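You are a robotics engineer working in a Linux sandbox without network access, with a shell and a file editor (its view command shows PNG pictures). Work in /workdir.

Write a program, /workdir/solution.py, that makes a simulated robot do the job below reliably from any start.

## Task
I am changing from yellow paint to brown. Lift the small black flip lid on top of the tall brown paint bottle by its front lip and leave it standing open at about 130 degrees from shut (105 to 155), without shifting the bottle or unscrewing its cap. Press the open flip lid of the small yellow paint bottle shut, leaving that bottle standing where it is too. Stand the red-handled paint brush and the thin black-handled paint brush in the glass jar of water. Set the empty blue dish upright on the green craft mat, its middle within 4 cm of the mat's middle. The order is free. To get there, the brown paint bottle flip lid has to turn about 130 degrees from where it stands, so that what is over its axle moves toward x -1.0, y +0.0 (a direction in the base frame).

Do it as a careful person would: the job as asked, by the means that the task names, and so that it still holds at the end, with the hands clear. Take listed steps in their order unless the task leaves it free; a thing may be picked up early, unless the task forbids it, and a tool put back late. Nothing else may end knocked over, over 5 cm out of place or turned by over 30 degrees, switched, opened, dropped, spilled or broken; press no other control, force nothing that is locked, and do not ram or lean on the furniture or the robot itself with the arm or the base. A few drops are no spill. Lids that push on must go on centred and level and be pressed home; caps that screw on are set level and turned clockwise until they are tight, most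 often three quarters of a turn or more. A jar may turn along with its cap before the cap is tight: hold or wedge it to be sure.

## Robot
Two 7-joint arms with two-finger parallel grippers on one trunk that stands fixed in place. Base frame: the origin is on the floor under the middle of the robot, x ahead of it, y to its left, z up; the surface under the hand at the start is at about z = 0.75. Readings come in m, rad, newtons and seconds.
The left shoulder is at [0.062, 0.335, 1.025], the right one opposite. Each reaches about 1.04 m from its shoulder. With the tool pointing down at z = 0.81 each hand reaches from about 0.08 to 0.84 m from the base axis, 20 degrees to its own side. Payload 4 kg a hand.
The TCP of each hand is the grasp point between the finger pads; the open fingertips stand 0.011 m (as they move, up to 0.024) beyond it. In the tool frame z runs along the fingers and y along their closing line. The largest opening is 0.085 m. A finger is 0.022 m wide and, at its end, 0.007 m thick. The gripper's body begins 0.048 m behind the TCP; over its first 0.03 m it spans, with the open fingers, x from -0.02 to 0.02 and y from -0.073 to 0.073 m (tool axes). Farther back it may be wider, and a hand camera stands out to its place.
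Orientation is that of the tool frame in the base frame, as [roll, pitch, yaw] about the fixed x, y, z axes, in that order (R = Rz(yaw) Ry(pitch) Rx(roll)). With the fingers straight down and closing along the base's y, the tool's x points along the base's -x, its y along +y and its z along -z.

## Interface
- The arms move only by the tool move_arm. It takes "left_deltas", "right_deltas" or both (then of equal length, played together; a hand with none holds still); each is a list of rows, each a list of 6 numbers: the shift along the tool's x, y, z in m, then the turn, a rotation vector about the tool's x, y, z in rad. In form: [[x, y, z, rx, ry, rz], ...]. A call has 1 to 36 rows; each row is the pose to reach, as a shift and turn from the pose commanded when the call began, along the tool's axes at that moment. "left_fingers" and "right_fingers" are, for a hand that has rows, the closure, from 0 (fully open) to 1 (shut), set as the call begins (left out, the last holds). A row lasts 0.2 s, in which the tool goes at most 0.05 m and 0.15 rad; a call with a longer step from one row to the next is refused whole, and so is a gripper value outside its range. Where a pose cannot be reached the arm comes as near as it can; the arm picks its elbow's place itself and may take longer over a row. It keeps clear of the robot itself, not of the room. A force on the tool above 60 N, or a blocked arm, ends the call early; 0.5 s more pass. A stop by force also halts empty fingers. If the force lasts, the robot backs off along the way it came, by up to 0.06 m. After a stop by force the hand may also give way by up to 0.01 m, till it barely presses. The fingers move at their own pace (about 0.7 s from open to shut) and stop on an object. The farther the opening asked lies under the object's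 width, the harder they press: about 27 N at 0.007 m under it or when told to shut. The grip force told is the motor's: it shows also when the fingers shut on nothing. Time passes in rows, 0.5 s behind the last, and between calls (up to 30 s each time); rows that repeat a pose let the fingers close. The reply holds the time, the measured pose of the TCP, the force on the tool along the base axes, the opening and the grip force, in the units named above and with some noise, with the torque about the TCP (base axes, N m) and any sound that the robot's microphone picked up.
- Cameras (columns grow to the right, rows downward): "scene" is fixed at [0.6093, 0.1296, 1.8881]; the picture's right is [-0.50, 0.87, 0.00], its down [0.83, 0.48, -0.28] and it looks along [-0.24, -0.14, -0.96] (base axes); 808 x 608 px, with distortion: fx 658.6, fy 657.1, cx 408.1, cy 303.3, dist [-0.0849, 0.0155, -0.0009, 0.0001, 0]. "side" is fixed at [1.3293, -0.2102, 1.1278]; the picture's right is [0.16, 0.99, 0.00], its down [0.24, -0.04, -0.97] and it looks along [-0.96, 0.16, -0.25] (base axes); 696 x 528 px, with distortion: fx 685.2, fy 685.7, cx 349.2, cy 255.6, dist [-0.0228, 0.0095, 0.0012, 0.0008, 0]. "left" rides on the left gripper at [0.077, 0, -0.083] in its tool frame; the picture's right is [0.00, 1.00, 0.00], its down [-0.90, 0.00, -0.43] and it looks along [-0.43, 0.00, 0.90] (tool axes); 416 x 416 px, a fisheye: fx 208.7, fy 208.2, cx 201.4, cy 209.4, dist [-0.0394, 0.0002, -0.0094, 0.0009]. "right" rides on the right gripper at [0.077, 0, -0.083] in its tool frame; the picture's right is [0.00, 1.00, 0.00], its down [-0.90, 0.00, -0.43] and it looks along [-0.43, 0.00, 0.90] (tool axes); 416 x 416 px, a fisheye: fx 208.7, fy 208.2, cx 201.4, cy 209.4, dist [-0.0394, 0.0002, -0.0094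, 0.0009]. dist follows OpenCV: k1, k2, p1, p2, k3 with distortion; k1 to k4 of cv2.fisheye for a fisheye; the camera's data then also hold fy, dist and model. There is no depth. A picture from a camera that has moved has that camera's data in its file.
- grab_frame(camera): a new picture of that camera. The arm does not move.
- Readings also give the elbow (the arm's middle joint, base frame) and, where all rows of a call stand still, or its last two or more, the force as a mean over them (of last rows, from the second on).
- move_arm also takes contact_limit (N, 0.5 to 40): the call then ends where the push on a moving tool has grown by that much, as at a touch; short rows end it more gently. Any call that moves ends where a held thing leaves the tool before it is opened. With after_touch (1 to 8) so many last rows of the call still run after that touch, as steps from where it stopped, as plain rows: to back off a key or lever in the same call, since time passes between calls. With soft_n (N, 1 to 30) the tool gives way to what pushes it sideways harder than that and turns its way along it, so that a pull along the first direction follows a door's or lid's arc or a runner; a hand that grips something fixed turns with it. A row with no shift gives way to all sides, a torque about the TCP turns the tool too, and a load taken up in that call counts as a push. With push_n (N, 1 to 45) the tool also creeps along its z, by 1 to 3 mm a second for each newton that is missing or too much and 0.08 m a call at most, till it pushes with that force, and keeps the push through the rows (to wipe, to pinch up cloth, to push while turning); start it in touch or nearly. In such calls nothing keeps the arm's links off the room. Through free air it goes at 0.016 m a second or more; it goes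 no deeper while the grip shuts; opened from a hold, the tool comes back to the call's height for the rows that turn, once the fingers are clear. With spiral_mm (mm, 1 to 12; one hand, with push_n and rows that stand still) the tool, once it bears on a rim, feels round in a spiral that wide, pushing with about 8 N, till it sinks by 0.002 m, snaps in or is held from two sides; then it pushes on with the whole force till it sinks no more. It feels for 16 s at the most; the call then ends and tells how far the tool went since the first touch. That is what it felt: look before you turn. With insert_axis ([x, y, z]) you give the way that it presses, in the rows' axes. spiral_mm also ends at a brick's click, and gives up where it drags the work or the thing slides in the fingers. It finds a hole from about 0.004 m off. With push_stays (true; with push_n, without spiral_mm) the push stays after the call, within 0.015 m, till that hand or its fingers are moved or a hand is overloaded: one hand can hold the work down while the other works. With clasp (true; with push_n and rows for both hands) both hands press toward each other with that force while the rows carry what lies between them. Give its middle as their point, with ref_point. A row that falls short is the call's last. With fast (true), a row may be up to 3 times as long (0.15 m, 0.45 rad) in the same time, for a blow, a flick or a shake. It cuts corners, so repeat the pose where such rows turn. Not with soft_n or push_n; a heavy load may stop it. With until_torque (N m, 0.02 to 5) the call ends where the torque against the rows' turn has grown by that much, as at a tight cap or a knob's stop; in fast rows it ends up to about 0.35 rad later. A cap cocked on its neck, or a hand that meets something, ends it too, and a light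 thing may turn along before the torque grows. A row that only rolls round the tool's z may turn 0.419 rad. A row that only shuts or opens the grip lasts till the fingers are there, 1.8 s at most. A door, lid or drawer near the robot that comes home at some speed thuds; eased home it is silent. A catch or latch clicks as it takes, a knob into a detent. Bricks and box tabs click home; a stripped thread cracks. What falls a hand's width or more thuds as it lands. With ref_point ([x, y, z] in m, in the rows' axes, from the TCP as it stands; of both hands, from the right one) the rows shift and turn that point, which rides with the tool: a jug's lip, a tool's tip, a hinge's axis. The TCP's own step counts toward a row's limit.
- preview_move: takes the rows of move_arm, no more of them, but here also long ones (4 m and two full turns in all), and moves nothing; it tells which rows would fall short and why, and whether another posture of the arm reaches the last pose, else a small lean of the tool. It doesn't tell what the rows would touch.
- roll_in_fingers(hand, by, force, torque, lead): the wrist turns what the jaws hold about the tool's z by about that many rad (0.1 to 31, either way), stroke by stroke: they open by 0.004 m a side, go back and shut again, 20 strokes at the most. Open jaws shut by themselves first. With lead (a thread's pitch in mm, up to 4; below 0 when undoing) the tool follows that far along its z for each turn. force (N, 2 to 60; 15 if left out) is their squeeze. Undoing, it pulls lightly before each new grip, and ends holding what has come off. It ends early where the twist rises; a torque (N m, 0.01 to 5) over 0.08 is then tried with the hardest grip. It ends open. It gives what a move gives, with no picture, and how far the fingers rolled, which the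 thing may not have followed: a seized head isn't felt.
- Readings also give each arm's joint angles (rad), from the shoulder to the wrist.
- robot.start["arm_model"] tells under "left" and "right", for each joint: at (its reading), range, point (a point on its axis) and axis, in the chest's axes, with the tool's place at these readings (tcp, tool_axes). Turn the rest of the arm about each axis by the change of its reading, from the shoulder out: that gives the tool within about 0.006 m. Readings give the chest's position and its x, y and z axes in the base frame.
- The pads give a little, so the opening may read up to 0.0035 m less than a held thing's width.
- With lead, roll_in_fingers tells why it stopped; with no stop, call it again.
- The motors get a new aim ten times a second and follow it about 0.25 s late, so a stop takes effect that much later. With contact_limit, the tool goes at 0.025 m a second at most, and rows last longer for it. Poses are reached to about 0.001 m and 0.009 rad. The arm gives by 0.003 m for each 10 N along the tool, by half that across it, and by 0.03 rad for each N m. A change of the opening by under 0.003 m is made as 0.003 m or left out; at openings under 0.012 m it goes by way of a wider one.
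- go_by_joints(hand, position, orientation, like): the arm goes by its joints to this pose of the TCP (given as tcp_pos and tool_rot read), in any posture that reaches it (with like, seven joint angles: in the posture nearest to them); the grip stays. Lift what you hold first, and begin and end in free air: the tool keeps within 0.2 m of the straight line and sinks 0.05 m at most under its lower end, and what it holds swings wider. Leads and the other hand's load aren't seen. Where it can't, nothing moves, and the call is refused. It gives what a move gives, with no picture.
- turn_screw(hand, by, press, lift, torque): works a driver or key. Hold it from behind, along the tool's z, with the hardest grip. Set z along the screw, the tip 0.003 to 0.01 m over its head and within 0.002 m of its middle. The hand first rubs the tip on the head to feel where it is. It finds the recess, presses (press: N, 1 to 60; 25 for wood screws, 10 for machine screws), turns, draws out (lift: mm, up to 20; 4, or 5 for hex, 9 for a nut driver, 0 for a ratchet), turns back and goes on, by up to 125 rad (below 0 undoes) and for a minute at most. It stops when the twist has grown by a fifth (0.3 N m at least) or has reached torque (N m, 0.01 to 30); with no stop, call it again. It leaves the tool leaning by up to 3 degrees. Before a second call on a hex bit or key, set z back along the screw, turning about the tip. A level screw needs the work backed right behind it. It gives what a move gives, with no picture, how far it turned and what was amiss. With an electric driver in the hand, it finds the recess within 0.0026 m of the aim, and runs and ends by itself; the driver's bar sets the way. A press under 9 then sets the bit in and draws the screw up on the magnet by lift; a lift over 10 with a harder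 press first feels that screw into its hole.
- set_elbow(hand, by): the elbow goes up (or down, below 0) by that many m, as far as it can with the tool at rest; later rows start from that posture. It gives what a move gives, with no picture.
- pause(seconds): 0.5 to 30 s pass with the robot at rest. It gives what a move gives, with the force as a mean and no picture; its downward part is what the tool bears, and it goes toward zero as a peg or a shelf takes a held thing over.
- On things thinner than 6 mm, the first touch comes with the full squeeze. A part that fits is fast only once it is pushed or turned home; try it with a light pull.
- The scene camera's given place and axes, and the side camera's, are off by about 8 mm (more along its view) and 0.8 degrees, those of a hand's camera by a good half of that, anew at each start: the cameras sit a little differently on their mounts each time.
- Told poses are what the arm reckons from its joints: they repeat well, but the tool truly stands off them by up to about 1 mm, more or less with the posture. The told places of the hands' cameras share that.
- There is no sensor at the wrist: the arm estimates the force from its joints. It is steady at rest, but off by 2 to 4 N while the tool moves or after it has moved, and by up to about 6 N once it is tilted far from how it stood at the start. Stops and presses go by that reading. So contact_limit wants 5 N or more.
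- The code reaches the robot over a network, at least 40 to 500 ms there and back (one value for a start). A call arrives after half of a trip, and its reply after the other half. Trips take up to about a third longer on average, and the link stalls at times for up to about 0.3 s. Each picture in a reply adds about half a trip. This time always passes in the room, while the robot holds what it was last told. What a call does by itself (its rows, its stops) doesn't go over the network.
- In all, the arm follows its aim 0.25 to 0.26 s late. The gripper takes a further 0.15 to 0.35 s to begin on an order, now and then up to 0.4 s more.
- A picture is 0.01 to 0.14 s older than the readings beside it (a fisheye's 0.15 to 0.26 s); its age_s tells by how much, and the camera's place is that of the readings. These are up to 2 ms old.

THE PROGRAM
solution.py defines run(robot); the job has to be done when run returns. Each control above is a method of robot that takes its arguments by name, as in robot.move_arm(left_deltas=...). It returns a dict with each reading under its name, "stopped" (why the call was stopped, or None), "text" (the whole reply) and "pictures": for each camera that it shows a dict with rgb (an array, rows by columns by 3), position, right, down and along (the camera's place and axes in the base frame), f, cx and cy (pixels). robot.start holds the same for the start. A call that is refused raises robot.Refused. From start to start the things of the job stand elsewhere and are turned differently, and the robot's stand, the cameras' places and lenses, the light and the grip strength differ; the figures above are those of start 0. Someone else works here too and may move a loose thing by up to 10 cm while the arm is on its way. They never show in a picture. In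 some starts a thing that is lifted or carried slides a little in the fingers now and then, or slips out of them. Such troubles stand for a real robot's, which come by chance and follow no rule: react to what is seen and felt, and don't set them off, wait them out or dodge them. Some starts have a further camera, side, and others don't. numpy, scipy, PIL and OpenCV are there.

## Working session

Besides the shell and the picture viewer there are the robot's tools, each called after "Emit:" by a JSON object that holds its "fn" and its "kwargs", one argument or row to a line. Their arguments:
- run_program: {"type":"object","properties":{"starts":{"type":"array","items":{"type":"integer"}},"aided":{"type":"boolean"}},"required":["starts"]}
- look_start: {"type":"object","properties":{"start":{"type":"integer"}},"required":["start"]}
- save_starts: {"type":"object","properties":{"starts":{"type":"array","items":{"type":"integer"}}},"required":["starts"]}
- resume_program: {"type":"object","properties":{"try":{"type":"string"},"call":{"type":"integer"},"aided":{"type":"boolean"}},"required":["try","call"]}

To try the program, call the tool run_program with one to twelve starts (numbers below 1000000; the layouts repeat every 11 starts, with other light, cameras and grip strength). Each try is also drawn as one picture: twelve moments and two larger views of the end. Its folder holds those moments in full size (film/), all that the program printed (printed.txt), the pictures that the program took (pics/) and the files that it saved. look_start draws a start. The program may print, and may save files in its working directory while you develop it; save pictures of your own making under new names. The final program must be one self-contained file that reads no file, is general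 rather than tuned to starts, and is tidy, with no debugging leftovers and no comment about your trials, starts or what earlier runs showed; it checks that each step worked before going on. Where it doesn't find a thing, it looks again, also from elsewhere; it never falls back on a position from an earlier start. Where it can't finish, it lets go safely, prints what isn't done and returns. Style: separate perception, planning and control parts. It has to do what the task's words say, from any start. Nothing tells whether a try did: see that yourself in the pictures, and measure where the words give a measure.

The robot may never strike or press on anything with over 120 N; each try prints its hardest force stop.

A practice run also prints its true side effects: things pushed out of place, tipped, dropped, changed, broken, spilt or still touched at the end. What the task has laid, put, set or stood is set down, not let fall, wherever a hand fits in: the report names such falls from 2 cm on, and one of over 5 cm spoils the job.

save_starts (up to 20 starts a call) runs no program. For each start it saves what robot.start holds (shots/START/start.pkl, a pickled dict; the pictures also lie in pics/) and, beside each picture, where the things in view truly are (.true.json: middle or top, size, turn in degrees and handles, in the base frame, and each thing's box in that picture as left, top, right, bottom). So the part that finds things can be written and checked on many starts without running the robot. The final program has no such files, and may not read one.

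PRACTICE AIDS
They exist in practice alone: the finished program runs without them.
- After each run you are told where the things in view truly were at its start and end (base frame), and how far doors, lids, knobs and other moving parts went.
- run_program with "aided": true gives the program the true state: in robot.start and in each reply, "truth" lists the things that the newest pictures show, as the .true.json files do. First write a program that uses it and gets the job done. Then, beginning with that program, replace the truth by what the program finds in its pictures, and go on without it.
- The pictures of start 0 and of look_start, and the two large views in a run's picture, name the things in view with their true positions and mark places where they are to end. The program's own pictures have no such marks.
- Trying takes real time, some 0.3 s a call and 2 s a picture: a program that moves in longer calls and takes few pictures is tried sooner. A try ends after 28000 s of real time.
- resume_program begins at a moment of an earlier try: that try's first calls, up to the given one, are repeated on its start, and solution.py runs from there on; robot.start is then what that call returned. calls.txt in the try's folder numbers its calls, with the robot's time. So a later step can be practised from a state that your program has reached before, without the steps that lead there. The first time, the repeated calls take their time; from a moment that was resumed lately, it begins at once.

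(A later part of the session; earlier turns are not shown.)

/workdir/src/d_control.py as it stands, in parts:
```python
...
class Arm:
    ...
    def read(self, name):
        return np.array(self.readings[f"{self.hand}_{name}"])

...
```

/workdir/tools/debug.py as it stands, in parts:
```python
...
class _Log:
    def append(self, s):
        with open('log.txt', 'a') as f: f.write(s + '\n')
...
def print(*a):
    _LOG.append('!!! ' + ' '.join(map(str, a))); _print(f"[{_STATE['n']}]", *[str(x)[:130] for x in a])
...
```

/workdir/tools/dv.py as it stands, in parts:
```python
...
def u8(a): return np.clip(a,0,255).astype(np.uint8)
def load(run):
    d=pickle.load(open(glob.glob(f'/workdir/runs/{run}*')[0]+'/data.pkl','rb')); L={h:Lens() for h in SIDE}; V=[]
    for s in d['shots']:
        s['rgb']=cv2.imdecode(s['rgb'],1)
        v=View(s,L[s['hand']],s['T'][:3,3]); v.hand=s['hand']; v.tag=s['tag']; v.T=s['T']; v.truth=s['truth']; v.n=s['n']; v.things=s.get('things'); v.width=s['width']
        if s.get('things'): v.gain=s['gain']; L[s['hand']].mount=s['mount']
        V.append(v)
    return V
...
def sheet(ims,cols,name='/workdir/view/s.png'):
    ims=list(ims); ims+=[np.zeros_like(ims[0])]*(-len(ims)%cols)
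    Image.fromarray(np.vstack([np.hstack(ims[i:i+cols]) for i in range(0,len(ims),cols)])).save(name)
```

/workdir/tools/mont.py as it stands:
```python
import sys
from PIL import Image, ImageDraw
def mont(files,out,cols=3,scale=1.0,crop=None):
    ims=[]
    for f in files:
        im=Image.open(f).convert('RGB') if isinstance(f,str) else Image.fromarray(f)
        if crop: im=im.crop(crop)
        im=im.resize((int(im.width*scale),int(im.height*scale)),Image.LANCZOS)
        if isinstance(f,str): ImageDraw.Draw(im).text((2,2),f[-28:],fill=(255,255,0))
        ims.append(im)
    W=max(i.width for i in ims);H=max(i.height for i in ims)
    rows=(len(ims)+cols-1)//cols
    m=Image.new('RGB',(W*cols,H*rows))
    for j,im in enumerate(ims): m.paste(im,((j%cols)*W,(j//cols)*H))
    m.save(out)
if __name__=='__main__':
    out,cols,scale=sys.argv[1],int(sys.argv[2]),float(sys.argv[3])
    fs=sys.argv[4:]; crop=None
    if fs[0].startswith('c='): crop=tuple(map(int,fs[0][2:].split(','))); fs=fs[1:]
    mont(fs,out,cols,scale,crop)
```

View /workdir/runs/027_start142/film.png

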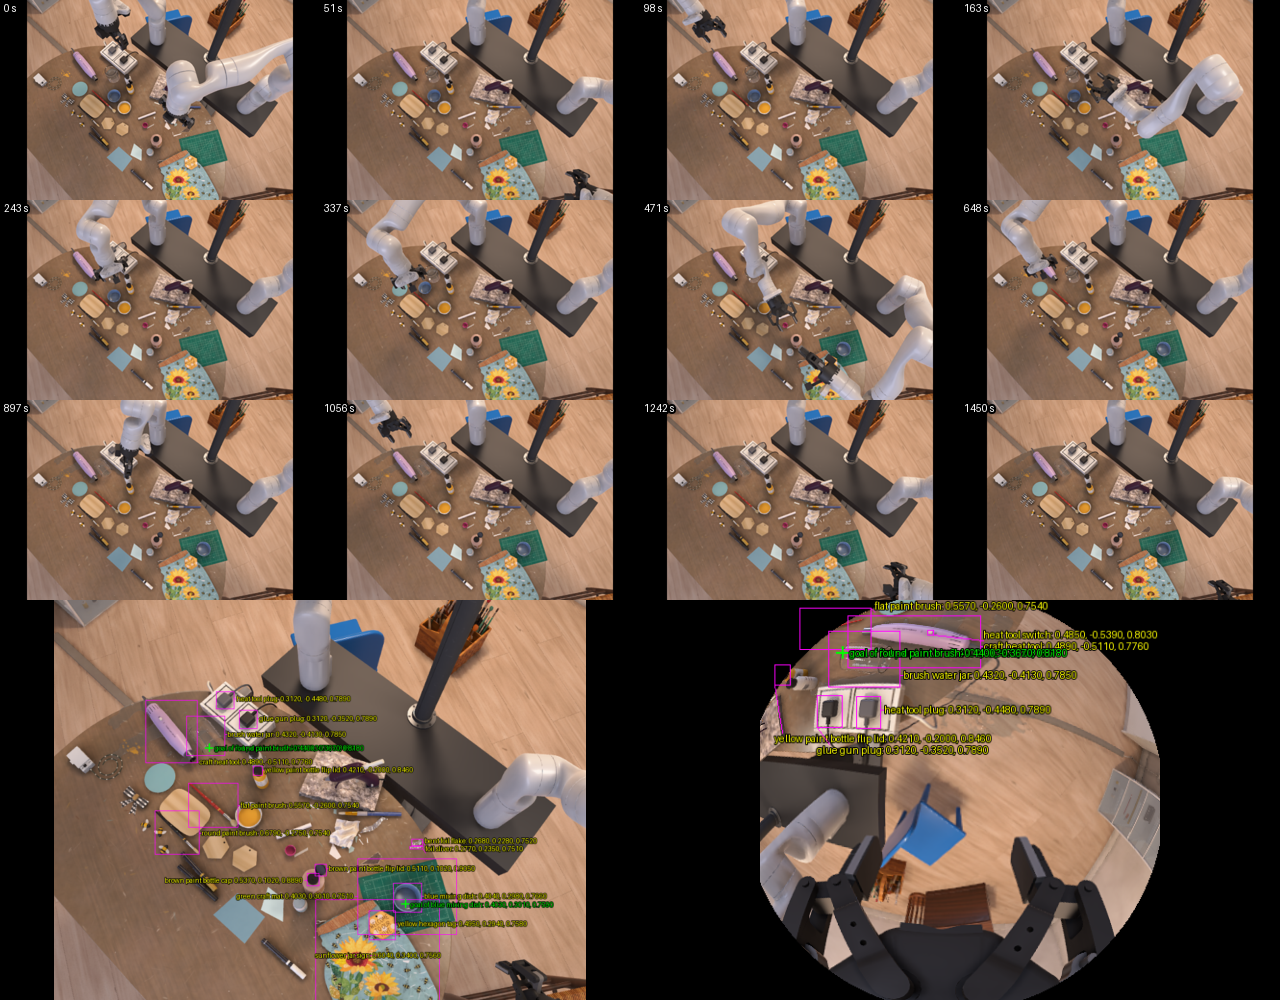

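```bash
cd /workdir; cat src/c_plan.py
```

```text
def hand_spheres(opening):
    """Spheres (x, y, z, radius) in the tool's frame that cover the hand and the wrist."""
    tip, half = fingertip(opening), opening / 2
    finger = [(x, half + 0.003, tip - back, 0.005) for x in (-0.006, 0.006) for back in (0.005, 0.014, 0.023)]
    finger += [(0, half + 0.01, tip - 0.04, 0.013), (0, 0.025 + 0.75 * half, tip - 0.055, 0.016),
               (0, 0.044 + 0.3 * half, -0.062, 0.02), (0, 0.035, -0.08, 0.025), (0.055, 0.025, -0.16, 0.026)]
    body = [(0, 0, -0.075, 0.03), (0, 0, -0.11, 0.04), (-0.04, 0, -0.11, 0.022), (0.05, 0, -0.11, 0.025),
            (0.081, 0, -0.108, 0.025)]
    wrist = np.linspace((0, 0, -0.15, 0.05), (0, 0, -WRIST, 0.062), 5)
    return np.vstack([finger, np.multiply(finger, [1, -1, 1, 1]), body, wrist])


def laden(opening, load):
    """The hand's spheres with small ones on these points of the tool's frame."""
    return np.vstack([hand_spheres(opening), np.column_stack([load, np.full(len(load), 0.005)])])


def overhead(T, table):
    """The pose, raised till the hand is over everything on the table."""
    spheres = hand_spheres(FULL_OPENING)
    lowest = (carry(T, spheres[:, :3])[:, 2] - spheres[:, 3]).min()
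    return shifted(T, UP * max(table + OVERHEAD - lowest, 0))


def parked(hand, table):
    return pose([0.25, SIDE[hand] * 0.62, table + 0.33], tool(SIDE[hand] * rad(170)))


def survey_poses(hand, table, aside=(0, 0, 0)):
    mirror, poses = np.array([1, SIDE[hand], 1]), []
    for eye, target, azimuth in SURVEY:
        eye, target = (at_height(eye, table + 0.36) + aside) * mirror, at_height(target, table) * mirror
        poses.append(putting(CAMERA[:3, 3], eye, frame(target - eye, -heading(SIDE[hand] * rad(azimuth)))))
    return poses


def close_poses(hand, point, height):
    """Four poses from which the camera looks down on a point."""
    s = SIDE[hand]
    eyes = at_height(point, height) + [[0, s * 0.06, 0], [-0.07, -s * 0.05, 0], [0, 0, 0], [0.07, -s * 0.05, 0]]
    return [putting(CAMERA[:3, 3], eye, tool(s * rad(110))) for eye in eyes]


def swung(A, B, yaw):
    """Poses from A to B that get there by turning this far about the vertical."""
    rest = turn_vector(A[:3, :3].T @ turn(-yaw * UP) @ B[:3, :3])
    return [pose(A[:3, 3] + k * (B[:3, 3] - A[:3, 3]), turn(k * yaw * UP) @ A[:3, :3] @ turn(k * rest))
            for k in np.linspace(0, 1, 2 + int(abs(yaw) / 0.5))]


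@dataclass
class Leg:
    """Poses to go through, the spheres that ride with the tool, and the room wanted round them."""
    poses: list
    spheres: np.ndarray
    room: float


@dataclass
class Way:
    """One way for a hand to do something, as legs by name."""
    hand: str
    cost: float
    legs: dict
    pinch: object = None

    def __getitem__(self, name):
        return self.legs[name].poses

    @property
    def poses(self):
        return [T for leg in self.legs.values() for T in leg.poses]

    def surfaces(self):
        """Points on the hand all along the way."""
        outward = np.vstack([np.eye(3), -np.eye(3), unit(list(itertools.product((1, -1), repeat=3)))])
        return np.vstack([carry(T, (leg.spheres[:, None, :3] + leg.spheres[:, None, 3:] * outward).reshape(-1, 3))
                          for leg in self.legs.values() for T in leg.poses])

    def resembles(self, other):
        pairs = [(way.poses[0], way.poses[len(way.poses) // 2], way.poses[-1]) for way in (self, other)]
        return self.hand == other.hand and all(angle_between(A, B) < 0.35 for A, B in zip(*pairs))


def by_cost(cost, *choices):
    """All combinations of the choices as (cost, combination), the cheapest first."""
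    return sorted(((cost(*option), option) for option in itertools.product(*choices)), key=lambda pair: pair[0])


def choose(ways, surfaces, table, kinematics, failed):
    """Of ways in order of cost, the one whose cost, lack of room and likeness to failed ones are least, or None."""
    tree = cKDTree(surfaces)

    def lack(leg):
        centres = np.array([carry(T, leg.spheres[:, :3]) for T in leg.poses[:1] + through(leg.poses, 0.015, 0.12)])
        radii, distance = leg.spheres[:, 3], tree.query(centres, distance_upper_bound=0.09)[0]
        gap = (np.where(radii > 0.01, np.minimum(distance, centres[..., 2] - table), distance) - radii).min()
        return max(leg.room - gap, 0) + 3 * max(-gap, 0)

    best, least = None, 0.15
    for way in ways:
        if way.cost >= least:
            break
        arm = kinematics[way.hand]
        if not all(map(arm.spans, way.poses)):
            continue
        total = way.cost + sum(penalty for other, penalty in failed if way.resembles(other))
        for leg in way.legs.values():
            total += lack(leg) if total < least else 0
        posture = total < least and arm.posture([arm.above(way.poses[0], table)] + way.poses, np.zeros(7))
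        if posture:
            total += np.interp(posture[1], [0.03, 0.12, 0.3], [0.05, 0.008, 0])
            if total < least:
                best, least = way, total
    return best


def nearer_hand(point):
    return "left" if point[1] > 0 else "right"


def shutting_ways(bottle):
    """The side of the shut fingers sweeps the lid over from behind; then their tips press it home."""
    ahead, spheres = heading(bottle.front), hand_spheres(0)
    edges = [bottle.on_lid([0.021, 0, bottle.LID], swing) for swing in rad(np.arange(105, 9, -5))]
    lid = bottle.on_lid([[0.027, 0, 0], [0.027, 0, bottle.LID]], max(bottle.swing, rad(105)))
    behind = at_height(lid[1] - ahead * 0.009, min(edges[0][2], lid[:, 2].max() - 0.005))
    home = bottle.foot + ahead * 0.008 + UP * (bottle.cap_top - 0.004)

    def price(hand, azimuth, lean):
        return 0.02 * (hand != nearer_hand(home)) + 0.01 * (1 + SIDE[hand] * np.sin(azimuth)) + abs(lean) / 20

    for cost, (hand, azimuth, lean) in by_cost(price, SIDE, bottle.front + rad([90, -90]), rad([0, 12, -12])):
        R = tool(azimuth, lean)
        over, start, *sweep, end = (putting([0, 0, fingertip(0)], point - ahead * FINGER, R)
                                    for point in [behind + UP * 0.06, behind, *edges, home])
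        yield Way(hand, cost, {"approach": Leg([over, start], spheres, 0.01), "sweep": Leg(sweep, spheres, 0.005),
                               "press": Leg([end], spheres, 0.005)})


def lifting_ways(bottle, bite):
    """A level finger slides up the cap's front, lifts the lip and follows the lid's edge, which keeps it off the spout.

    The finger's upper edge is given ahead of the cap's middle, over its top, and backed along the finger.
    """
    ahead, cap, spheres = heading(bottle.front), bottle.cap_radius, hand_spheres(FULL_OPENING)
    arc = [(x - bottle.hinge, z, 0) for x, z, _ in (cap + bottle.hinge) * heading(rad(np.linspace(28, 118, 15)))]
    edges = {
        "approach": [(cap + 0.012, -0.003, 0.06), (cap + 0.012, -0.003, 0), (cap + 0.006, -0.003, 0)],
        "touch": [(cap - bite, -0.003, 0)], "lift": [(cap - bite, 0.012, 0)] + arc[:8], "swing": arc[8:],
        "leave": [(0, 0.039, 0), (0, 0.05, 0.1)],
    }
    for cost, (hand, side) in by_cost(lambda hand, side: 0.005 * (side != SIDE[hand]), SIDE, (1, -1)):
        R = tool(bottle.front - side * np.pi / 2, np.pi / 2, side * np.pi / 2)
        edge = R.T @ (-ahead * 0.011 - UP * FULL_OPENING / 2) + [0, 0, fingertip(FULL_OPENING) - 0.009]

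        def placed(x, z, back):
            return backed(putting(edge, bottle.foot + ahead * x + UP * (bottle.cap_top + z), R), back)

        legs = {name: Leg([placed(*point) for point in points], spheres, 0.005) for name, points in edges.items()}
        yield Way(hand, cost, legs)


def holding_ways(bottle, hand, toward):
    """A hand takes the bottle by its body, its fingers pointing about this way."""
    spheres = hand_spheres(2 * bottle.radius + BERTH)

    def price(off, tilt):
        return abs(off) / 60 + abs(tilt - rad(78)) / 30

    for cost, (off, tilt) in by_cost(price, rad(np.arange(-90, 91, 3)), rad([78, 66, 86])):
        grasp = putting([0, 0, 0.005], bottle.foot + UP * (bottle.shoulder - 0.015), tool(toward + off, tilt, np.pi))
        yield Way(hand, cost, {"approach": Leg([backed(grasp, 0.08), grasp], spheres, 0.01)})


def dish_ways(dish, goal):
    """The fingers take the dish across its rim, right it if it is tipped, and carry it as low as is clear."""
    spheres, rim = hand_spheres(FULL_OPENING), dish.ring(Dish.HEIGHT - 0.001, 0, 1)[0]
    hold = at_height(rim, max(rim[2], goal[2] + 0.016))
    outline = np.vstack([dish.ring(height, Dish.radius - 0.005, 10) for height in (0.005, Dish.HEIGHT - 0.005)])
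    azimuths = [dish.lean + np.pi] if 0 < dish.tilt < np.pi else rad(np.arange(0, 360, 15))

    def price(hand, tilt, azimuth, roll, twist, rise):
        return max(tilt, dish.tilt - tilt) / 60 + abs(twist) / 100 + rise / 10

    choices = by_cost(price, SIDE, rad([0, 15, 30, 40, 55, 70]), azimuths, (0, np.pi),
                      rad([0, 45, -45, 90, -90, 180]), (0.06, 0.08, 0.1, 0.14, 0.2))
    for cost, (hand, tilt, azimuth, roll, twist, rise) in choices:
        grasp, R = pose(hold, tool(azimuth, tilt, roll)), tool(azimuth + twist, max(tilt - dish.tilt, rad(-55)), roll)
        corners = carry(np.linalg.inv(grasp), dish.solids()[0]) @ R.T
        place = pose(goal - at_height(corners.mean(0), corners[:, 2].min()), R)
        lifted, over = shifted(grasp, UP * rise), shifted(place, UP * rise)
        yield Way(hand, cost, {
            "approach": Leg([backed(grasp, 0.1), grasp], spheres, 0.008),
            "lift": Leg([grasp, lifted], spheres, 0.005),
            "carry": Leg([lifted, over], laden(FULL_OPENING, carry(np.linalg.inv(grasp), outline)), 0.025),
            "lower": Leg([over, place], spheres, 0.005),
            "leave": Leg([place, backed(place, 0.07)], spheres, 0.005),
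        })


@dataclass
class Pinch:
    """Where to take a lying brush: how far from its tip, the opening, the offset to its left, the slack left,
    and whether the bristles are on the camera's side (1) or on the other (-1)."""
    along: float
    opening: float
    offset: float
    slack: float
    side: int


def best_pinch(brush, places, rooms):
    """The place with most slack for the fingers; of equally roomy ones, that nearest the brush's middle."""
    slacks = np.minimum(rooms - FINGER, 0.012)
    best = np.argmax(np.minimum(slacks.min(0), 0.009) - 0.005 * np.abs(places - brush.length / 2))
    faces = brush.girth(places[best]) + np.maximum(slacks[:, best], 0.002) / 2
    faces[faces.argmax()] += max(0.013 - faces.sum(), 0)
    side = 1 if places[best] > brush.length / 2 else -1
    return Pinch(places[best], faces.sum(), (faces[0] - faces[1]) / 2, slacks[:, best].min(), side)


def brush_frame(brush, fingers):
    return pose(brush.tip, frame(brush.axis, fingers))


def holding(held, brush, fingers):
    """The tool's pose that puts a brush given in the tool's frame on one in the base frame."""
    return brush_frame(brush, fingers) @ np.linalg.inv(brush_frame(held, UP))


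def pinched(brush, pinch):
    """The brush in the tool's frame."""
    tip = np.array([pinch.side * pinch.along, 0, fingertip(0.006) - Brush.LYING])
    return replace(brush, tip=tip, axis=np.array([-pinch.side, 0.0, 0.0]))


def pinch_pose(brush, pinch, kinematics):
    """Fingers down beside the brush, leaning about it as little as the arm's length needs."""
    aside = unit(np.cross(UP, brush.axis))
    outward = aside * np.sign(aside @ (brush.foot - kinematics.shoulder))
    for lean in rad([0, 4, 8, 14]):
        T = shifted(holding(pinched(brush, pinch), brush, outward * np.tan(lean) - UP), aside * pinch.offset)
        if kinematics.spans(backed(T, 0.08)):
            break
    return T


def taking_legs(grasp, pinch, lifted):
    return {"approach": Leg([backed(grasp, 0.08), grasp], hand_spheres(pinch.opening), -1),
            "lift": Leg([shifted(grasp, UP * 0.03), lifted], hand_spheres(0.006), 0.005)}


def standing_ways(brush, pinch, jar, kinematics):
    """The brush goes level to over the jar, swings bristles down and goes in, leaning as it will rest."""
    pinches = {side: replace(pinch, side=side) for side in (1, -1)}
    helds = {side: pinched(brush, pinches[side]) for side in pinches}
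    loads = {side: laden(0.006, helds[side].at(np.arange(0.005, brush.length, 0.012))) for side in pinches}
    grasps = {(hand, side): pinch_pose(brush, pinches[side], kinematics[hand]) for hand in SIDE for side in pinches}

    def price(hand, side, yaw, lean, aside, rise):
        unhandy = 0.03 * (hand != nearer_hand(jar.foot)) + 0.012 * (side != pinch.side)
        return unhandy + abs(yaw) / 600 + (rad(22) - lean) / 30 + abs(aside) / 4 + rise / 15

    choices = by_cost(price, SIDE, pinches, rad(np.arange(-270, 271, 15)), rad([22, 15]),
                      (0, 0.008, -0.008, 0.013, -0.013), (0, 0.04, 0.08))
    for cost, (hand, side, yaw, lean, aside, rise) in choices:
        grasp, spheres, ahead = grasps[hand, side], loads[side], heading(bearing(brush.axis) + yaw)
        lifted = kinematics[hand].spanned(pose(at_height(grasp[:3, 3], jar.foot[2] + 0.18 + rise), grasp[:3, :3]))
        level = putting(CAMERA[:3, 3], jar.foot + UP * (0.29 + rise), tool(bearing(side * ahead)))
        mouth, axis = jar.mouth + np.cross(UP, ahead) * aside, UP * np.cos(lean) + ahead * np.sin(lean)
        floor = at_height(mouth, jar.foot[2] + Jar.FLOOR) - ahead * np.sqrt(0.019 ** 2 - aside ** 2)
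        over, entry, end = (holding(helds[side], replace(brush, tip=tip, axis=axis), ahead)
                            for tip in (mouth + UP * (0.03 + rise), mouth, floor))
        yield Way(hand, cost, taking_legs(grasp, pinch, lifted) | {
            "carry": Leg(swung(lifted, level, yaw), spheres, 0.02), "swing": Leg([level, over], spheres, 0.012),
            "lower": Leg([over, entry, end], spheres, 0.005),
            "leave": Leg([end, backed(end, 0.06)], hand_spheres(RELEASE), 0.012),
        }, pinches[side])


def laying_ways(brush, pinch, scene, kinematics):
    """The brush is laid on bare table among the job's things, where its handle can be taken."""
    hand, held = nearer_hand(scene.things["jar"].foot), pinched(brush, pinch)
    spheres = laden(0.006, held.at(np.arange(0.005, brush.length, 0.012)))
    grasp = pinch_pose(brush, pinch, kinematics[hand])
    bounds = cv2.convexHull(np.array([thing.foot[:2] for thing in scene.things.values() if thing], np.float32))
    spots = [spot for spot in Plan(*WORKSPACE, 0.015).points(scene.table + Brush.LYING).reshape(-1, 3)
             if cv2.pointPolygonTest(bounds, spot[:2].tolist(), True) > -0.05 and scene.bare_round(spot[None]) > 0.012]
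    along = np.arange(0, brush.length + 0.001, 0.01)
    wanted = np.where((along > HANDLE[0] - 0.012) | (np.abs(along - pinch.along) < 0.012), 0.026, 0.014)

    def laid(spot, yaw):
        axis = heading(bearing(brush.axis) + yaw)
        return replace(brush, tip=spot - axis * brush.length / 2, axis=axis)

    def price(spot, yaw, rise):
        lack = np.maximum(wanted - scene.bare_round(laid(spot, yaw).at(along)), 0).max()
        return 3 * lack + apart(spot, brush.foot) / 40 + abs(yaw) / 400 + rise / 20

    for cost, (spot, yaw, rise) in by_cost(price, spots, rad(np.arange(-165, 181, 15)), (0.06, 0.14, 0.2)):
        place = holding(held, laid(spot, yaw), -UP)
        lifted, over = kinematics[hand].spanned(shifted(grasp, UP * rise)), shifted(place, UP * rise)
        again = [shifted(place, laid(spot, yaw).axis * (HANDLE[0] - pinch.along) + UP * z) for z in (0.08, 0.01)]
        yield Way(hand, cost, taking_legs(grasp, pinch, lifted) | {
            "carry": Leg(swung(lifted, over, yaw), spheres, 0.02),
            "lower": Leg([over, shifted(place, UP * 0.01)], spheres, 0.012),
            "leave": Leg([backed(place, 0.06)] + again, hand_spheres(RELEASE), 0.012),
        }, pinch)
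```

```bash
cd /workdir; cat src/d_control.py; cat src/c_kin.py
```

```text
# ======================================================================================
# Control
# ======================================================================================


class Fault(Exception):
    """Something went other than planned; the step is to be looked at and tried again."""


class Lost(Fault):
    """A thing isn't to be seen anywhere."""


class OutOfReach(Fault):
    """The arm can't follow the way."""


@contextmanager
def noted(doing):
    """A fault in this block is told and passed over."""
    try:
        yield
    except Fault as fault:
        print(f"{doing}: {fault}")


class Arm:
    """One arm with its hand and camera."""

    GIVE = 0.00055

    def __init__(self, robot, hand, readings):
        self.robot, self.hand, self.readings = robot, hand, readings
        self.kinematics, self.lens = Kinematics(robot.start, hand), Lens()
        self.trail = []
        self.opened, self.unloaded = FULL_OPENING, 0.0

    def read(self, name):
        return np.array(self.readings[f"{self.hand}_{name}"])

    @property
    def pose(self):
        return pose(self.read("tcp_pos"), Rotation.from_euler("xyz", self.read("tool_rot")).as_matrix())

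    def call(self, name, **arguments):
        try:
            reply = getattr(self.robot, name)(**arguments)
        except self.robot.Refused as refusal:
            raise Fault(f"{name} was refused: {refusal}") from None
        self.readings.update(reply)
        return reply

    def rows(self, poses):
        steps = np.linalg.inv(self.pose) @ np.array(poses)
        return {f"{self.hand}_deltas": [np.r_[T[:3, 3], turn_vector(T[:3, :3])].tolist() for T in steps]}

    def is_at(self, T, within=0.008):
        return norm(T[:3, 3] - self.pose[:3, 3]) < within and angle_between(self.pose, T) < 8 * within

    def play(self, poses, step, **options):
        """Goes through the poses; returns why it was stopped, if it was."""
        path = through([self.pose] + poses, step, min(6 * step, 0.12))
        for first in range(0, len(path), 24):
            part = path[first:first + 24]
            reply = self.call("move_arm", **self.rows(part), **options)
            stopped = reply["stopped"]
            if self.trail and stopped and "left the tool" in reply["text"]:
                self.trail = []
                raise Fault("what the hand held has slipped out")
            if self.trail:
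                self.trail += [self.pose] if stopped else part
            if stopped:
                return stopped
            if not self.is_at(part[-1]):
                raise OutOfReach("the arm fell short")
        return None

    def move(self, poses, step=0.03, guard=None):
        """A move on which nothing is to be met, or nothing harder than the guard in N."""
        stopped = self.play(poses, step, **({"contact_limit": guard} if guard else {}))
        if stopped:
            raise Fault(f"the hand was stopped: {stopped}")

    def feel(self, poses, force, step=0.002):
        """A slow move that ends at a touch; returns whether there was one."""
        return bool(self.play(poses, step, contact_limit=force))

    def touch_down(self, T, beyond, slack=0.003, step=0.002):
        """Feels its way to a pose where it should touch, and so far beyond; returns whether it touched.

        The force reads unsteadily in motion, so a touch well short of the pose has to be felt twice.
        """
        aim = shifted(T, unit(T[:3, 3] - self.pose[:3, 3]) * beyond)
        touched = self.feel([aim], 5, step)
        return self.feel([aim], 7, step) if touched and self.pose[2, 3] > T[2, 3] + slack else touched

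    def lean(self, by):
        """Shifts the arm's aim; where something is in the way, the arm's give turns that into a push."""
        count = 1 + int(norm(by) / 0.004)
        aims = [shifted(self.pose, by * (k + 1) / count) for k in range(count)]
        if self.call("move_arm", **self.rows(aims))["stopped"]:
            raise Fault("the hand was stopped")

    def bear(self, load):
        """Leans down or eases off, so that the hand pushes what it holds onto the table with about this many N."""
        self.lean(UP * self.GIVE * (self.read("force")[2] - self.unloaded - load))

    def pry(self, rise):
        """Pulls upward, harder step by step, till the hand has risen so far; returns the hardest pull in N."""
        height, rest, pulls = self.pose[2, 3], self.read("force")[2], []
        while len(pulls) < 12:
            self.lean(UP * 0.003)
            pulls.append(rest - self.read("force")[2])
            if self.pose[2, 3] > height + rise:
                return max(pulls)
        raise Fault("what the hand pulls at doesn't give")

    def grip(self, opening):
        """Sets the fingers and returns the opening that they came to."""
        closure = float(np.clip(1 - opening / FULL_OPENING, 0, 1))
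        self.call("move_arm", **self.rows([self.pose] * 2), **{f"{self.hand}_fingers": closure})
        return float(self.read("grip_width"))

    def take(self, least, most):
        """Shuts the fingers on a thing of about this width."""
        self.opened = float(self.read("grip_width"))
        width = self.grip(least - 0.006)
        if not least < width < most:
            self.grip(self.opened)
            raise Fault(f"the fingers came to {width:.3f} m, which isn't the thing's width")
        self.trail, self.unloaded = [self.pose], self.read("force")[2]

    def release(self, opening):
        self.trail = []
        self.grip(opening)

    def look(self):
        self.call("pause", seconds=0.5)
        return View(self.call("grab_frame", camera=self.hand)["pictures"][self.hand], self.lens, self.pose[:3, 3])

    def reaches(self, poses):
        path = through([self.pose] + poses, 0.1, 0.4)
        path = [path[i] for i in np.unique(np.linspace(0, len(path) - 1, 36).round().astype(int))]
        return "fall short" not in self.call("preview_move", **self.rows(path))["text"]

    def rise(self, table):
        if not self.is_at(overhead(self.pose, table)):
            self.move([self.kinematics.above(self.pose, table)])

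    def swing(self, T, joints, tries=4):
        with warnings.catch_warnings():
            warnings.simplefilter("ignore")
            angles = Rotation.from_matrix(T[:3, :3]).as_euler("xyz")
        try:
            self.call("go_by_joints", hand=self.hand, position=T[:3, 3].tolist(), orientation=angles.tolist(),
                      like=joints.tolist())
        except Fault:
            if tries == 1:
                raise
            self.swing(T, joints, tries - 1)

    def travel(self, poses, table):
        """Goes over everything to the first of the poses, in a posture that suits them all."""
        above = self.kinematics.above(poses[0], table)
        posture = self.kinematics.posture([above] + poses, self.read("joint angles"))
        if posture is None:
            raise OutOfReach("no posture reaches there")
        self.rise(table)
        try:
            self.swing(above, posture[0])
        except Fault:
            self.swing(parked(self.hand, table), posture[0])
            self.swing(above, posture[0])
        if not self.is_at(above) or len(poses) > 1 and not self.reaches(poses):
            raise OutOfReach("the way is out of reach")
        if not self.is_at(poses[0]):
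            self.move(poses[:1])

    def put_back(self):
        """Takes what the hand holds back the way it came, and lets go where it was taken."""
        start, trail = self.trail[0], self.trail[1:]
        back = [T for T in reversed(trail) if norm(T[:3, 3] - start[:3, 3]) > 0.025]
        if back:
            self.move(back + [shifted(start, UP * 0.02)])
        if not self.is_at(start, 0.003):
            self.feel([shifted(start, -UP * 0.004)], 6)
        self.release(self.opened)

    def withdraw(self, table):
        """Lets go safely, backs off along the fingers and rises."""
        if self.trail:
            with noted("Putting back"):
                self.put_back()
        if self.trail:
            with noted("Setting down"):
                self.feel([shifted(self.pose, -UP * (self.pose[2, 3] - table))], 6, 0.005)
            with noted("Letting go"):
                self.release(self.opened)
        if not self.is_at(overhead(self.pose, table - 0.05)):
            with noted("Backing off"):
                self.move([backed(self.pose, 0.05)])
        with noted("Rising"):
            self.rise(table)
# ======================================================================================
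# Planning
# ======================================================================================

WRIST = 0.31
ARM_SPAN = 0.728
OVERHEAD = 0.24
FINGER = 0.007
RELEASE = 0.025
BERTH = 0.018
HANDLE = np.arange(0.124, 0.1561, 0.004)
NECK = np.arange(0.036, 0.0761, 0.004)

# For the left hand, mirrored for the right: where the camera is, where it looks, the tool's azimuth.
SURVEY = [
    ((0.32, 0.36), (0.50, 0.30), 90), ((0.30, 0.10), (0.45, 0.15), 40), ((0.50, 0.02), (0.52, 0.18), 90),
    ((0.48, 0.24), (0.48, 0.24), 110), ((0.68, 0.14), (0.68, 0.14), 150), ((0.72, 0.36), (0.72, 0.36), 190),
    ((0.52, 0.36), (0.66, 0.30), 240), ((0.50, 0.48), (0.50, 0.32), 130),
]


class Kinematics:
    """An arm's joints, solved with the elbow on top."""

    FREE = [0, 1, 3, 4, 5, 6]

    def __init__(self, start, hand):
        model = start["arm_model"][hand]
        chest = pose(start["chest position"], np.transpose(start["chest axes"]))
        self.zero = np.array(model["at"])
        self.low, self.high = np.transpose(model["range"])
        self.points = carry(chest, model["point"])
        self.axes = unit(np.array(model["axis"]) @ chest[:3, :3].T)
        self.tool = chest @ pose(model["tcp"], frame(model["tool_axes"][2], model["tool_axes"][0]))
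        self.shoulder = self.points[1]

    def forward(self, joints):
        """The tool's pose, and each joint's point and axis."""
        R, t = np.eye(3), np.zeros(3)
        points, axes = np.empty((7, 3)), np.empty((7, 3))
        for i, angle in enumerate(joints - self.zero):
            points[i], axes[i] = R @ self.points[i] + t, R @ self.axes[i]
            R = R @ turn(self.axes[i] * angle)
            t = points[i] - R @ self.points[i]
        return pose(t, R) @ self.tool, points, axes

    def spans(self, T):
        return 0.25 < norm(backed(T, WRIST)[:3, 3] - self.shoulder) < ARM_SPAN

    def spanned(self, T):
        """The pose, moved toward the shoulder or from it as little as the arm's length needs."""
        inward = unit(at_height(self.shoulder - backed(T, WRIST)[:3, 3], 0))
        options = (shifted(T, inward * by) for by in sorted(np.arange(-25, 50) / 100, key=abs))
        return next(filter(self.spans, options), T)

    def above(self, T, table):
        return self.spanned(overhead(T, table))

    def solve(self, T, joints):
        """The joint angles for a pose, found from these on and not held to their ranges, or None."""
        joints = joints.copy()
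        for _ in range(60):
            now, points, axes = self.forward(joints)
            error = np.r_[T[:3, 3] - now[:3, 3], 0.3 * turn_vector(T[:3, :3] @ now[:3, :3].T)]
            if norm(error) < 1e-3:
                return joints
            J = np.vstack([np.cross(axes, now[:3, 3] - points).T, 0.3 * axes.T])[:, self.FREE]
            step = np.linalg.solve(J.T @ J + 1e-4 * np.eye(6), J.T @ error)
            joints[self.FREE] += step / max(1.0, np.abs(step).max() / 0.4)
        return None

    def posture(self, poses, near):
        """(joint angles at the first pose, least room to a joint's end along the way), or None."""
        if not all(self.spans(T) for T in poses):
            return None
        facing = bearing(backed(poses[0], WRIST)[:3, 3] - self.shoulder) * self.axes[0, 2]
        track = [np.array([facing, 0.6, 0, 1.4, 0, 1.1, 0])]
        for T in [poses[0]] + through(poses, 0.08, 0.2):
            track.append(self.solve(T, track[-1]))
            if track[-1] is None:
                return None
        track, options = np.array(track[1:]), []
        if len(track) > 1 and np.abs(np.diff(track, axis=0)).max() > 1.0:
            return None
        for q in (track, track * [1, 1, 1, 1, 1, -1, 1] + [0, 0, 0, 0, np.pi, 0, np.pi]):
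            q = q - 2 * np.pi * np.round((q.min(0) + q.max(0)) / (4 * np.pi))
            room = np.minimum(q - self.low, self.high - q).min()
            options.append((min(room, 0.3) - 0.02 * np.abs(q[0] - near).sum(), room, q[0]))
        _, room, joints = max(options, key=lambda option: option[0])
        return (joints, room) if room > 0.03 else None
```

```bash
cd /workdir; cat tools/dv.py; cat tools/debug.py; ls runs/027_start142; ls runs/027_start142/pics | sed -n 1,400p | tr '\n' ' ' | cut -c1-3000; sed -n '425,445p' runs/027_start142/calls.txt
```

```text
import pickle,glob,sys,time,os
os.chdir('/workdir')
for f in sorted(glob.glob('/workdir/src/[a-e]_*.py')): exec(compile(open(f).read(),f,'exec'))
sys.path.insert(0,'/workdir/tools')
from mont import mont
from PIL import Image
np.set_printoptions(precision=4,suppress=True,linewidth=170)
def u8(a): return np.clip(a,0,255).astype(np.uint8)
def load(run):
    d=pickle.load(open(glob.glob(f'/workdir/runs/{run}*')[0]+'/data.pkl','rb')); L={h:Lens() for h in SIDE}; V=[]
    for s in d['shots']:
        s['rgb']=cv2.imdecode(s['rgb'],1)
        v=View(s,L[s['hand']],s['T'][:3,3]); v.hand=s['hand']; v.tag=s['tag']; v.T=s['T']; v.truth=s['truth']; v.n=s['n']; v.things=s.get('things'); v.width=s['width']
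        if s.get('things'): v.gain=s['gain']; L[s['hand']].mount=s['mount']
        V.append(v)
    return V
def scene(run,fresh=False):
    V=load(run); f=f'/tmp/sc2_{run}.pkl'; S=[v for v in V if not v.things]
    if fresh or not os.path.exists(f):
        for v in V: v.lens.mount=np.eye(4)
        sc=Scene(S,0.75); pickle.dump((sc,[(v.lens.mount,v.nudge,v.gain) for v in S]),open(f,'wb'))
    sc,st=pickle.load(open(f,'rb'))
    for v,(m,n,g) in zip(S,st): v.lens.mount,v.nudge,v.gain=m,n,g
    return sc,V
def kin():
    st=pickle.load(open('/workdir/shots/0/start.pkl','rb')); return {h:Kinematics(st,h) for h in SIDE}
def crop(v,p,r,size=200,solids=()):
    m=v.project(np.array(p,float)); s=2*r/norm(np.array(p)-v.eye)*v.focal[0]/size; c=m-s*size/2
    px=(c+s*np.indices((size,size))[::-1].transpose(1,2,0)).astype(np.float32)
    im=np.ascontiguousarray(u8(cv2.remap(v.raw,px,None,cv2.INTER_CUBIC)*v.gain))
    for S in solids: cv2.polylines(im,[cv2.convexHull(np.round((v.project(S)-c)/s).astype(np.int32))],True,(0,255,0),1)
    cv2.putText(im,str(v.n),(2,12),0,0.4,(255,255,0),1)
    return im
def sheet(ims,cols,name='/workdir/view/s.png'):
    ims=list(ims); ims+=[np.zeros_like(ims[0])]*(-len(ims)%cols)
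    Image.fromarray(np.vstack([np.hstack(ims[i:i+cols]) for i in range(0,len(ims),cols)])).save(name)


# ---------------------------------------------------------------- development wrapper
import sys, time, pickle, traceback
np.set_printoptions(precision=4, suppress=True, linewidth=200)
class _Log:
    def append(self, s):
        with open('log.txt', 'a') as f: f.write(s + '\n')
_LOG, _SHOTS, _STATE, _TRUTH = _Log(), [], {'n': 0}, {}
_CAP = 800
def _where():
    names = [f.name for f in traceback.extract_stack() if f.name in Job.__dict__ or f.name in Arm.__dict__]
    return '>'.join(n for n in names if n not in ('run', 'complete', 'call', 'play', 'look_from'))
_call = Arm.call
def call(self, name, **a):
    _STATE['n'] += 1
    try: r = _call(self, name, **a)
    except Fault as f:
        _LOG.append(f"{_STATE['n']} {self.hand} {name} {_where()} REFUSED {f}"); raise
    if _STATE['n'] > _CAP: raise KeyError('too many calls')
    moved = []
    for t in r.get('truth') or []:
        if t['name'].startswith('bare') or t['name'].endswith('bee'): continue
        o = _TRUTH.get(t['name']); _TRUTH[t['name']] = t
        if o and (norm(np.subtract(o['centre'], t['centre'])) > 0.0005 or abs(o.get('tilt', 0) - t.get('tilt', 0)) > 0.5):
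            moved.append(f"{t['name'][:5]}~{t['name'][-3:]} {t['centre']} {t.get('tilt', t.get('now'))}")
    if moved: _LOG.append('      TRUE ' + '; '.join(moved))
    if self.trail or name == 'move_arm' and 'take' in _where():
        for t in r.get('truth') or []:
            if ('brush' in t['name'] and 'jar' not in t['name'] or 'dish' in t['name']) and norm(np.subtract(t['centre'], self.pose[:3, 3])) < 0.09:
                _LOG.append(f"      HELD {t['name'][:5]} {(carry(np.linalg.inv(self.pose), t['centre']) * 1000).round(0)} tilt {t.get('tilt')}")
    if name == 'grab_frame':
        p = {k: v for k, v in r['pictures'][self.hand].items()}
        p['rgb'] = cv2.imencode('.png', np.asarray(p['rgb'], np.uint8))[1]
        _SHOTS.append(dict(p, hand=self.hand, T=self.pose, tag=_where(), n=_STATE['n'], truth=dict(_TRUTH), width=float(self.read('grip_width'))))
    if name not in ('pause', 'grab_frame'):
        txt = [l[:150] for l in r['text'].split('\n') if not l.startswith(('left_', 'right_', 'time', 'chest')) and 'joints allow' not in l and 'every row' not in l]
        _LOG.append(f"{_STATE['n']} t{self.readings['time']:.0f} {self.hand[0]} {name[:4]} {_where()} {self.pose[:3,3]} F{self.read('force')} w{self.read('grip_width')} {txt or ''}")
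    return r
Arm.call = call
_look = Job.look
def look(self, arm):
    v = _look(self, arm)
    _SHOTS[-1].update(gain=v.gain, mount=v.lens.mount, things={k: _plain(t) for k, t in self.scene.things.items()} if self.scene else {})
    return v
Job.look = look
def _plain(t): return t and {k: v for k, v in t.__dict__.items() if k in ('foot', 'tip', 'axis', 'front', 'swing')}
def _spy(owner, name, show):
    old = getattr(owner, name) if owner else globals()[name]
    def new(*a, **k):
        t0 = time.process_time(); r = old(*a, **k); _LOG.append(f"   # {name} {show(r, *a)} ({time.process_time() - t0:.0f}s)"); return r
    setattr(owner, name, new) if owner else globals().__setitem__(name, new)
_spy(Job, 'find', lambda r, s, n, *a: f"{n} {_plain(s.scene.things[n])}")
_spy(Job, 'lid_swing', lambda r, s, n, *a: f"{n} {r:.0f} front {np.degrees(s.scene.things[n].front):.0f} {s.scene.things[n].foot}")
_spy(Job, 'is_standing', lambda r, s, n: f"{n} {r} {_plain(s.scene.things[n])}")
_spy(Job, 'plan', lambda w, *a: f"{w.hand} cost {w.cost:.3f} z0 {w.poses[0][:3,2].round(2)} end {w.poses[-1][:3,3].round(3)} z {w.poses[-1][:3,2].round(2)}")
_spy(None, 'best_pinch', lambda p, *a: f"{p.along:.3f} open {p.opening:.4f} off {p.offset:.4f} slack {p.slack:.4f}")
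_print = print
def print(*a):
    _LOG.append('!!! ' + ' '.join(map(str, a))); _print(f"[{_STATE['n']}]", *[str(x)[:130] for x in a])
_run = run
def run(robot):
    t0 = time.time()
    try: _run(robot); print('real %.0f cpu %.0f' % (time.time() - t0, time.process_time()))
    except Exception: print(traceback.format_exc()[-200:]); _LOG.append(traceback.format_exc())
    finally:
        pickle.dump(dict(shots=_SHOTS), open('data.pkl', 'wb'))
calls.txt
data.pkl
film
film.png
log.txt
pics
printed.txt
solution.py
000_left.json 000_left.png 000_right.json 000_right.png 000_scene.json 000_scene.png 000_side.json 000_side.png 005_left.json 005_left.png 009_left.json 009_left.png 013_left.json 013_left.png 016_left.json 016_left.png 020_left.json 020_left.png 023_left.json 023_left.png 027_left.json 027_left.png 031_left.json 031_left.png 036_right.json 036_right.png 040_right.json 040_right.png 044_right.json 044_right.png 047_right.json 047_right.png 051_right.json 051_right.png 054_right.json 054_right.png 058_right.json 058_right.png 062_right.json 062_right.png 067_right.json 067_right.png 070_right.json 070_right.png 074_right.json 074_right.png 077_right.json 077_right.png 092_left.json 092_left.png 094_right.json 094_right.png 115_right.json 115_right.png 118_right.json 118_right.png 121_right.json 121_right.png 124_right.json 124_right.png 131_left.json 131_left.png 135_left.json 135_left.png 138_left.json 138_left.png 141_left.json 141_left.png 147_right.json 147_right.png 150_right.json 150_right.png 153_right.json 153_right.png 156_right.json 156_right.png 164_right.json 164_right.png 171_left.json 171_left.png 174_left.json 174_left.png 177_left.json 177_left.png 180_left.json 180_left.png 186_right.json 186_right.png 189_right.json 189_right.png 192_right.json 192_right.png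 195_right.json 195_right.png 201_right.json 201_right.png 204_right.json 204_right.png 207_right.json 207_right.png 210_right.json 210_right.png 218_right.json 218_right.png 232_left.json 232_left.png 235_left.json 235_left.png 238_left.json 238_left.png 241_left.json 241_left.png 245_left.json 245_left.png 248_left.json 248_left.png 252_left.json 252_left.png 255_left.json 255_left.png 260_left.json 260_left.png 263_left.json 263_left.png 266_left.json 266_left.png 269_left.json 269_left.png 282_right.json 282_right.png 284_left.json 284_left.png 310_left.json 310_left.png 313_left.json 313_left.png 316_left.json 316_left.png 319_left.json 319_left.png 325_right.json 325_right.png 328_right.json 328_right.png 332_right.json 332_right.png 335_right.json 335_right.png 339_right.json 339_right.png 342_right.json 342_right.png 345_right.json 345_right.png 348_right.json 348_right.png 355_right.json 355_right.png 366_right.json 366_right.png 369_right.json 369_right.png 372_right.json 372_right.png 375_right.json 375_right.png 380_right.json 380_right.png 383_right.json 383_right.png 386_right.json 386_right.png 389_right.json 389_right.png 394_right.json 394_right.png 397_right.json 397_right.png 401_right.json 401_right.png 404_right.json 404_right.png 410_right.json 410_right.png 413_right.json 413_right.png 416_right.json 416_right.png 419_right.json 419_right.png 423_right.json 423_right.png 427_right.json 427_right.png 430_right.json 430_right.png 433_right.json 433_right.png 439_right.json 439_right.png 442_right.json 442_right.png 445_right.json 445_right.png 448_right.json 448_right.png 453_right.json 453_right.png 456_right.json 456_right.png 459_right.json 459_right.pn
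425 767.1 s pause
426 767.4 s grab_frame
427 769.5 s move_arm
428 771.1 s move_arm
429 775.0 s move_arm
430 776.8 s move_arm
431 780.3 s move_arm
432 781.6 s pause
433 781.8 s grab_frame
434 785.5 s move_arm
435 788.1 s move_arm
436 792.3 s move_arm
437 793.6 s move_arm
438 799.2 s move_arm
439 803.6 s move_arm
440 806.9 s move_arm
441 808.5 s move_arm
442 809.6 s move_arm
443 811.7 s move_arm
444 813.9 s move_arm
445 823.8 s go_by_joints
```

```bash
cd /workdir; cat runs/027_start142/printed.txt | tail -30; ls runs/027_start142/film; sed -n '/^431 /,/^444 /p' runs/027_start142/log.txt | cut -c1-420; cat > /tmp/a.py <<'E'
exec(open('/workdir/tools/dv.py').read())
V=load('027_start142')
ims=[]
for v in V:
    if 420<=v.n<=460: ims.append(u8(v.raw*v.gain)); print(v.n,v.tag,v.T[:3,3],v.T[:3,0].round(2))
sheet([cv2.resize(i,None,fx=1.5,fy=1.5) for i in ims[:4]],2)
E
python3 /tmp/a.py
```

```text
[139] Trying to set the dish on the mat: the dish has moved
[322] Trying to stand the red brush in the jar: what the hand held has slipped out
[367] Trying to stand the red brush in the jar: the way is out of reach
[395] Trying to stand the red brush in the jar: the way is out of reach
[437] Trying to stand the red brush in the jar: the brush met something on its way into the jar
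[575] Trying to stand the red brush in the jar: the jar isn't found
[707] Trying to stand the black brush in the jar: the jar isn't found
[801] Stopped: KeyError('too many calls')
[801] Not done: stand the red brush in the jar; stand the black brush in the jar
[801] real 2504 cpu 184
00_0s.png
01_51s.png
02_98s.png
03_163s.png
04_243s.png
05_337s.png
06_471s.png
07_648s.png
08_897s.png
09_1056s.png
10_1242s.png
11_1450s.png
431 t780 r move stand_brush>carry>move [ 0.4442 -0.2591  0.9575] F[ 0.6  0.6 -1.3] w0.0063 
434 t786 r move stand_brush>carry>move [ 0.4175 -0.3684  1.0128] F[-2.3  0.4  0.9] w0.0059 
435 t788 r move stand_brush>move [ 0.4173 -0.3667  0.9828] F[-2.7  1.5 -0.6] w0.0059 
436 t792 r move stand_brush>touch_down>feel [ 0.4205 -0.3553  0.9219] F[-2.1  0.5  0.4] w0.0059 ["stopped in row 18 (right hand): the force on the tool changed by as much as was asked; the commanded pose now lies on the row's line, as far along as "]
437 t794 r move stand_brush>touch_down>feel [ 0.4206 -0.354   0.9216] F[-2.5  0.1  0.1] w0.0059 ["stopped in row 3 (right hand): the force on the tool changed by as much as was asked; the commanded pose now lies on the row's line, as far along as t"]
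!!! Trying to stand the red brush in the jar: the brush met something on its way into the jar
438 t799 r move withdraw>withdraw>put_back>move [ 0.4433 -0.2654  0.9601] F[ 0.  -0.2 -1. ] w0.0059 
439 t804 r move withdraw>withdraw>put_back>move [ 0.5594 -0.3338  0.7952] F[ 0.2  0.1 -0.8] w0.0059 
440 t807 r move withdraw>withdraw>put_back>feel [ 0.5599 -0.3344  0.7767] F[ 0.7 -0.2  1.2] w0.0059 ["stopped in row 13 (right hand): the force on the tool changed by as much as was asked; the commanded pose now lies on the row's line, as far along as "]
441 t808 r move withdraw>withdraw>put_back>release>grip [ 0.5599 -0.3344  0.7767] F[ 0.8 -0.1  0.3] w0.0178 
442 t810 r move withdraw>withdraw>move [ 0.5595 -0.3355  0.8269] F[-0.1 -0.4  0.1] w0.0178 
443 t812 r move withdraw>withdraw>rise>move [ 0.56   -0.3351  1.0022] F[1.5 0.5 0.3] w0.0178 
444 t814 r move is_standing>find>grip [ 0.5604 -0.3355  1.0018] F[ 1.2  1.6 -0.5] w0.0851 
420 stand_brush>find>look>look>look [ 0.6034 -0.3081  0.9625] [ 0.34  0.94 -0.  ]
426 stand_brush>take_brush>look>look>look [ 0.5603 -0.3315  0.855 ] [ 0.02 -1.   -0.  ]
433 stand_brush>look>look>look [ 0.4445 -0.259   0.9574] [-0.24 -0.97  0.  ]
447 is_standing>find>look>look>look [ 0.3994 -0.4674  1.0079] [ 0.34  0.94 -0.  ]
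450 is_standing>find>look>look>look [ 0.3289 -0.3566  1.0085] [0.34 0.94 0.  ]
453 is_standing>find>look>look>look [ 0.3992 -0.4069  1.0076] [ 0.34  0.94 -0.  ]
456 is_standing>find>look>look>look [ 0.4698 -0.3565  1.0079] [0.34 0.94 0.  ]
460 is_standing>find>survey>look>look>look [0.3881 0.4462 1.02  ] [-0.08 -0.97  0.21]
```

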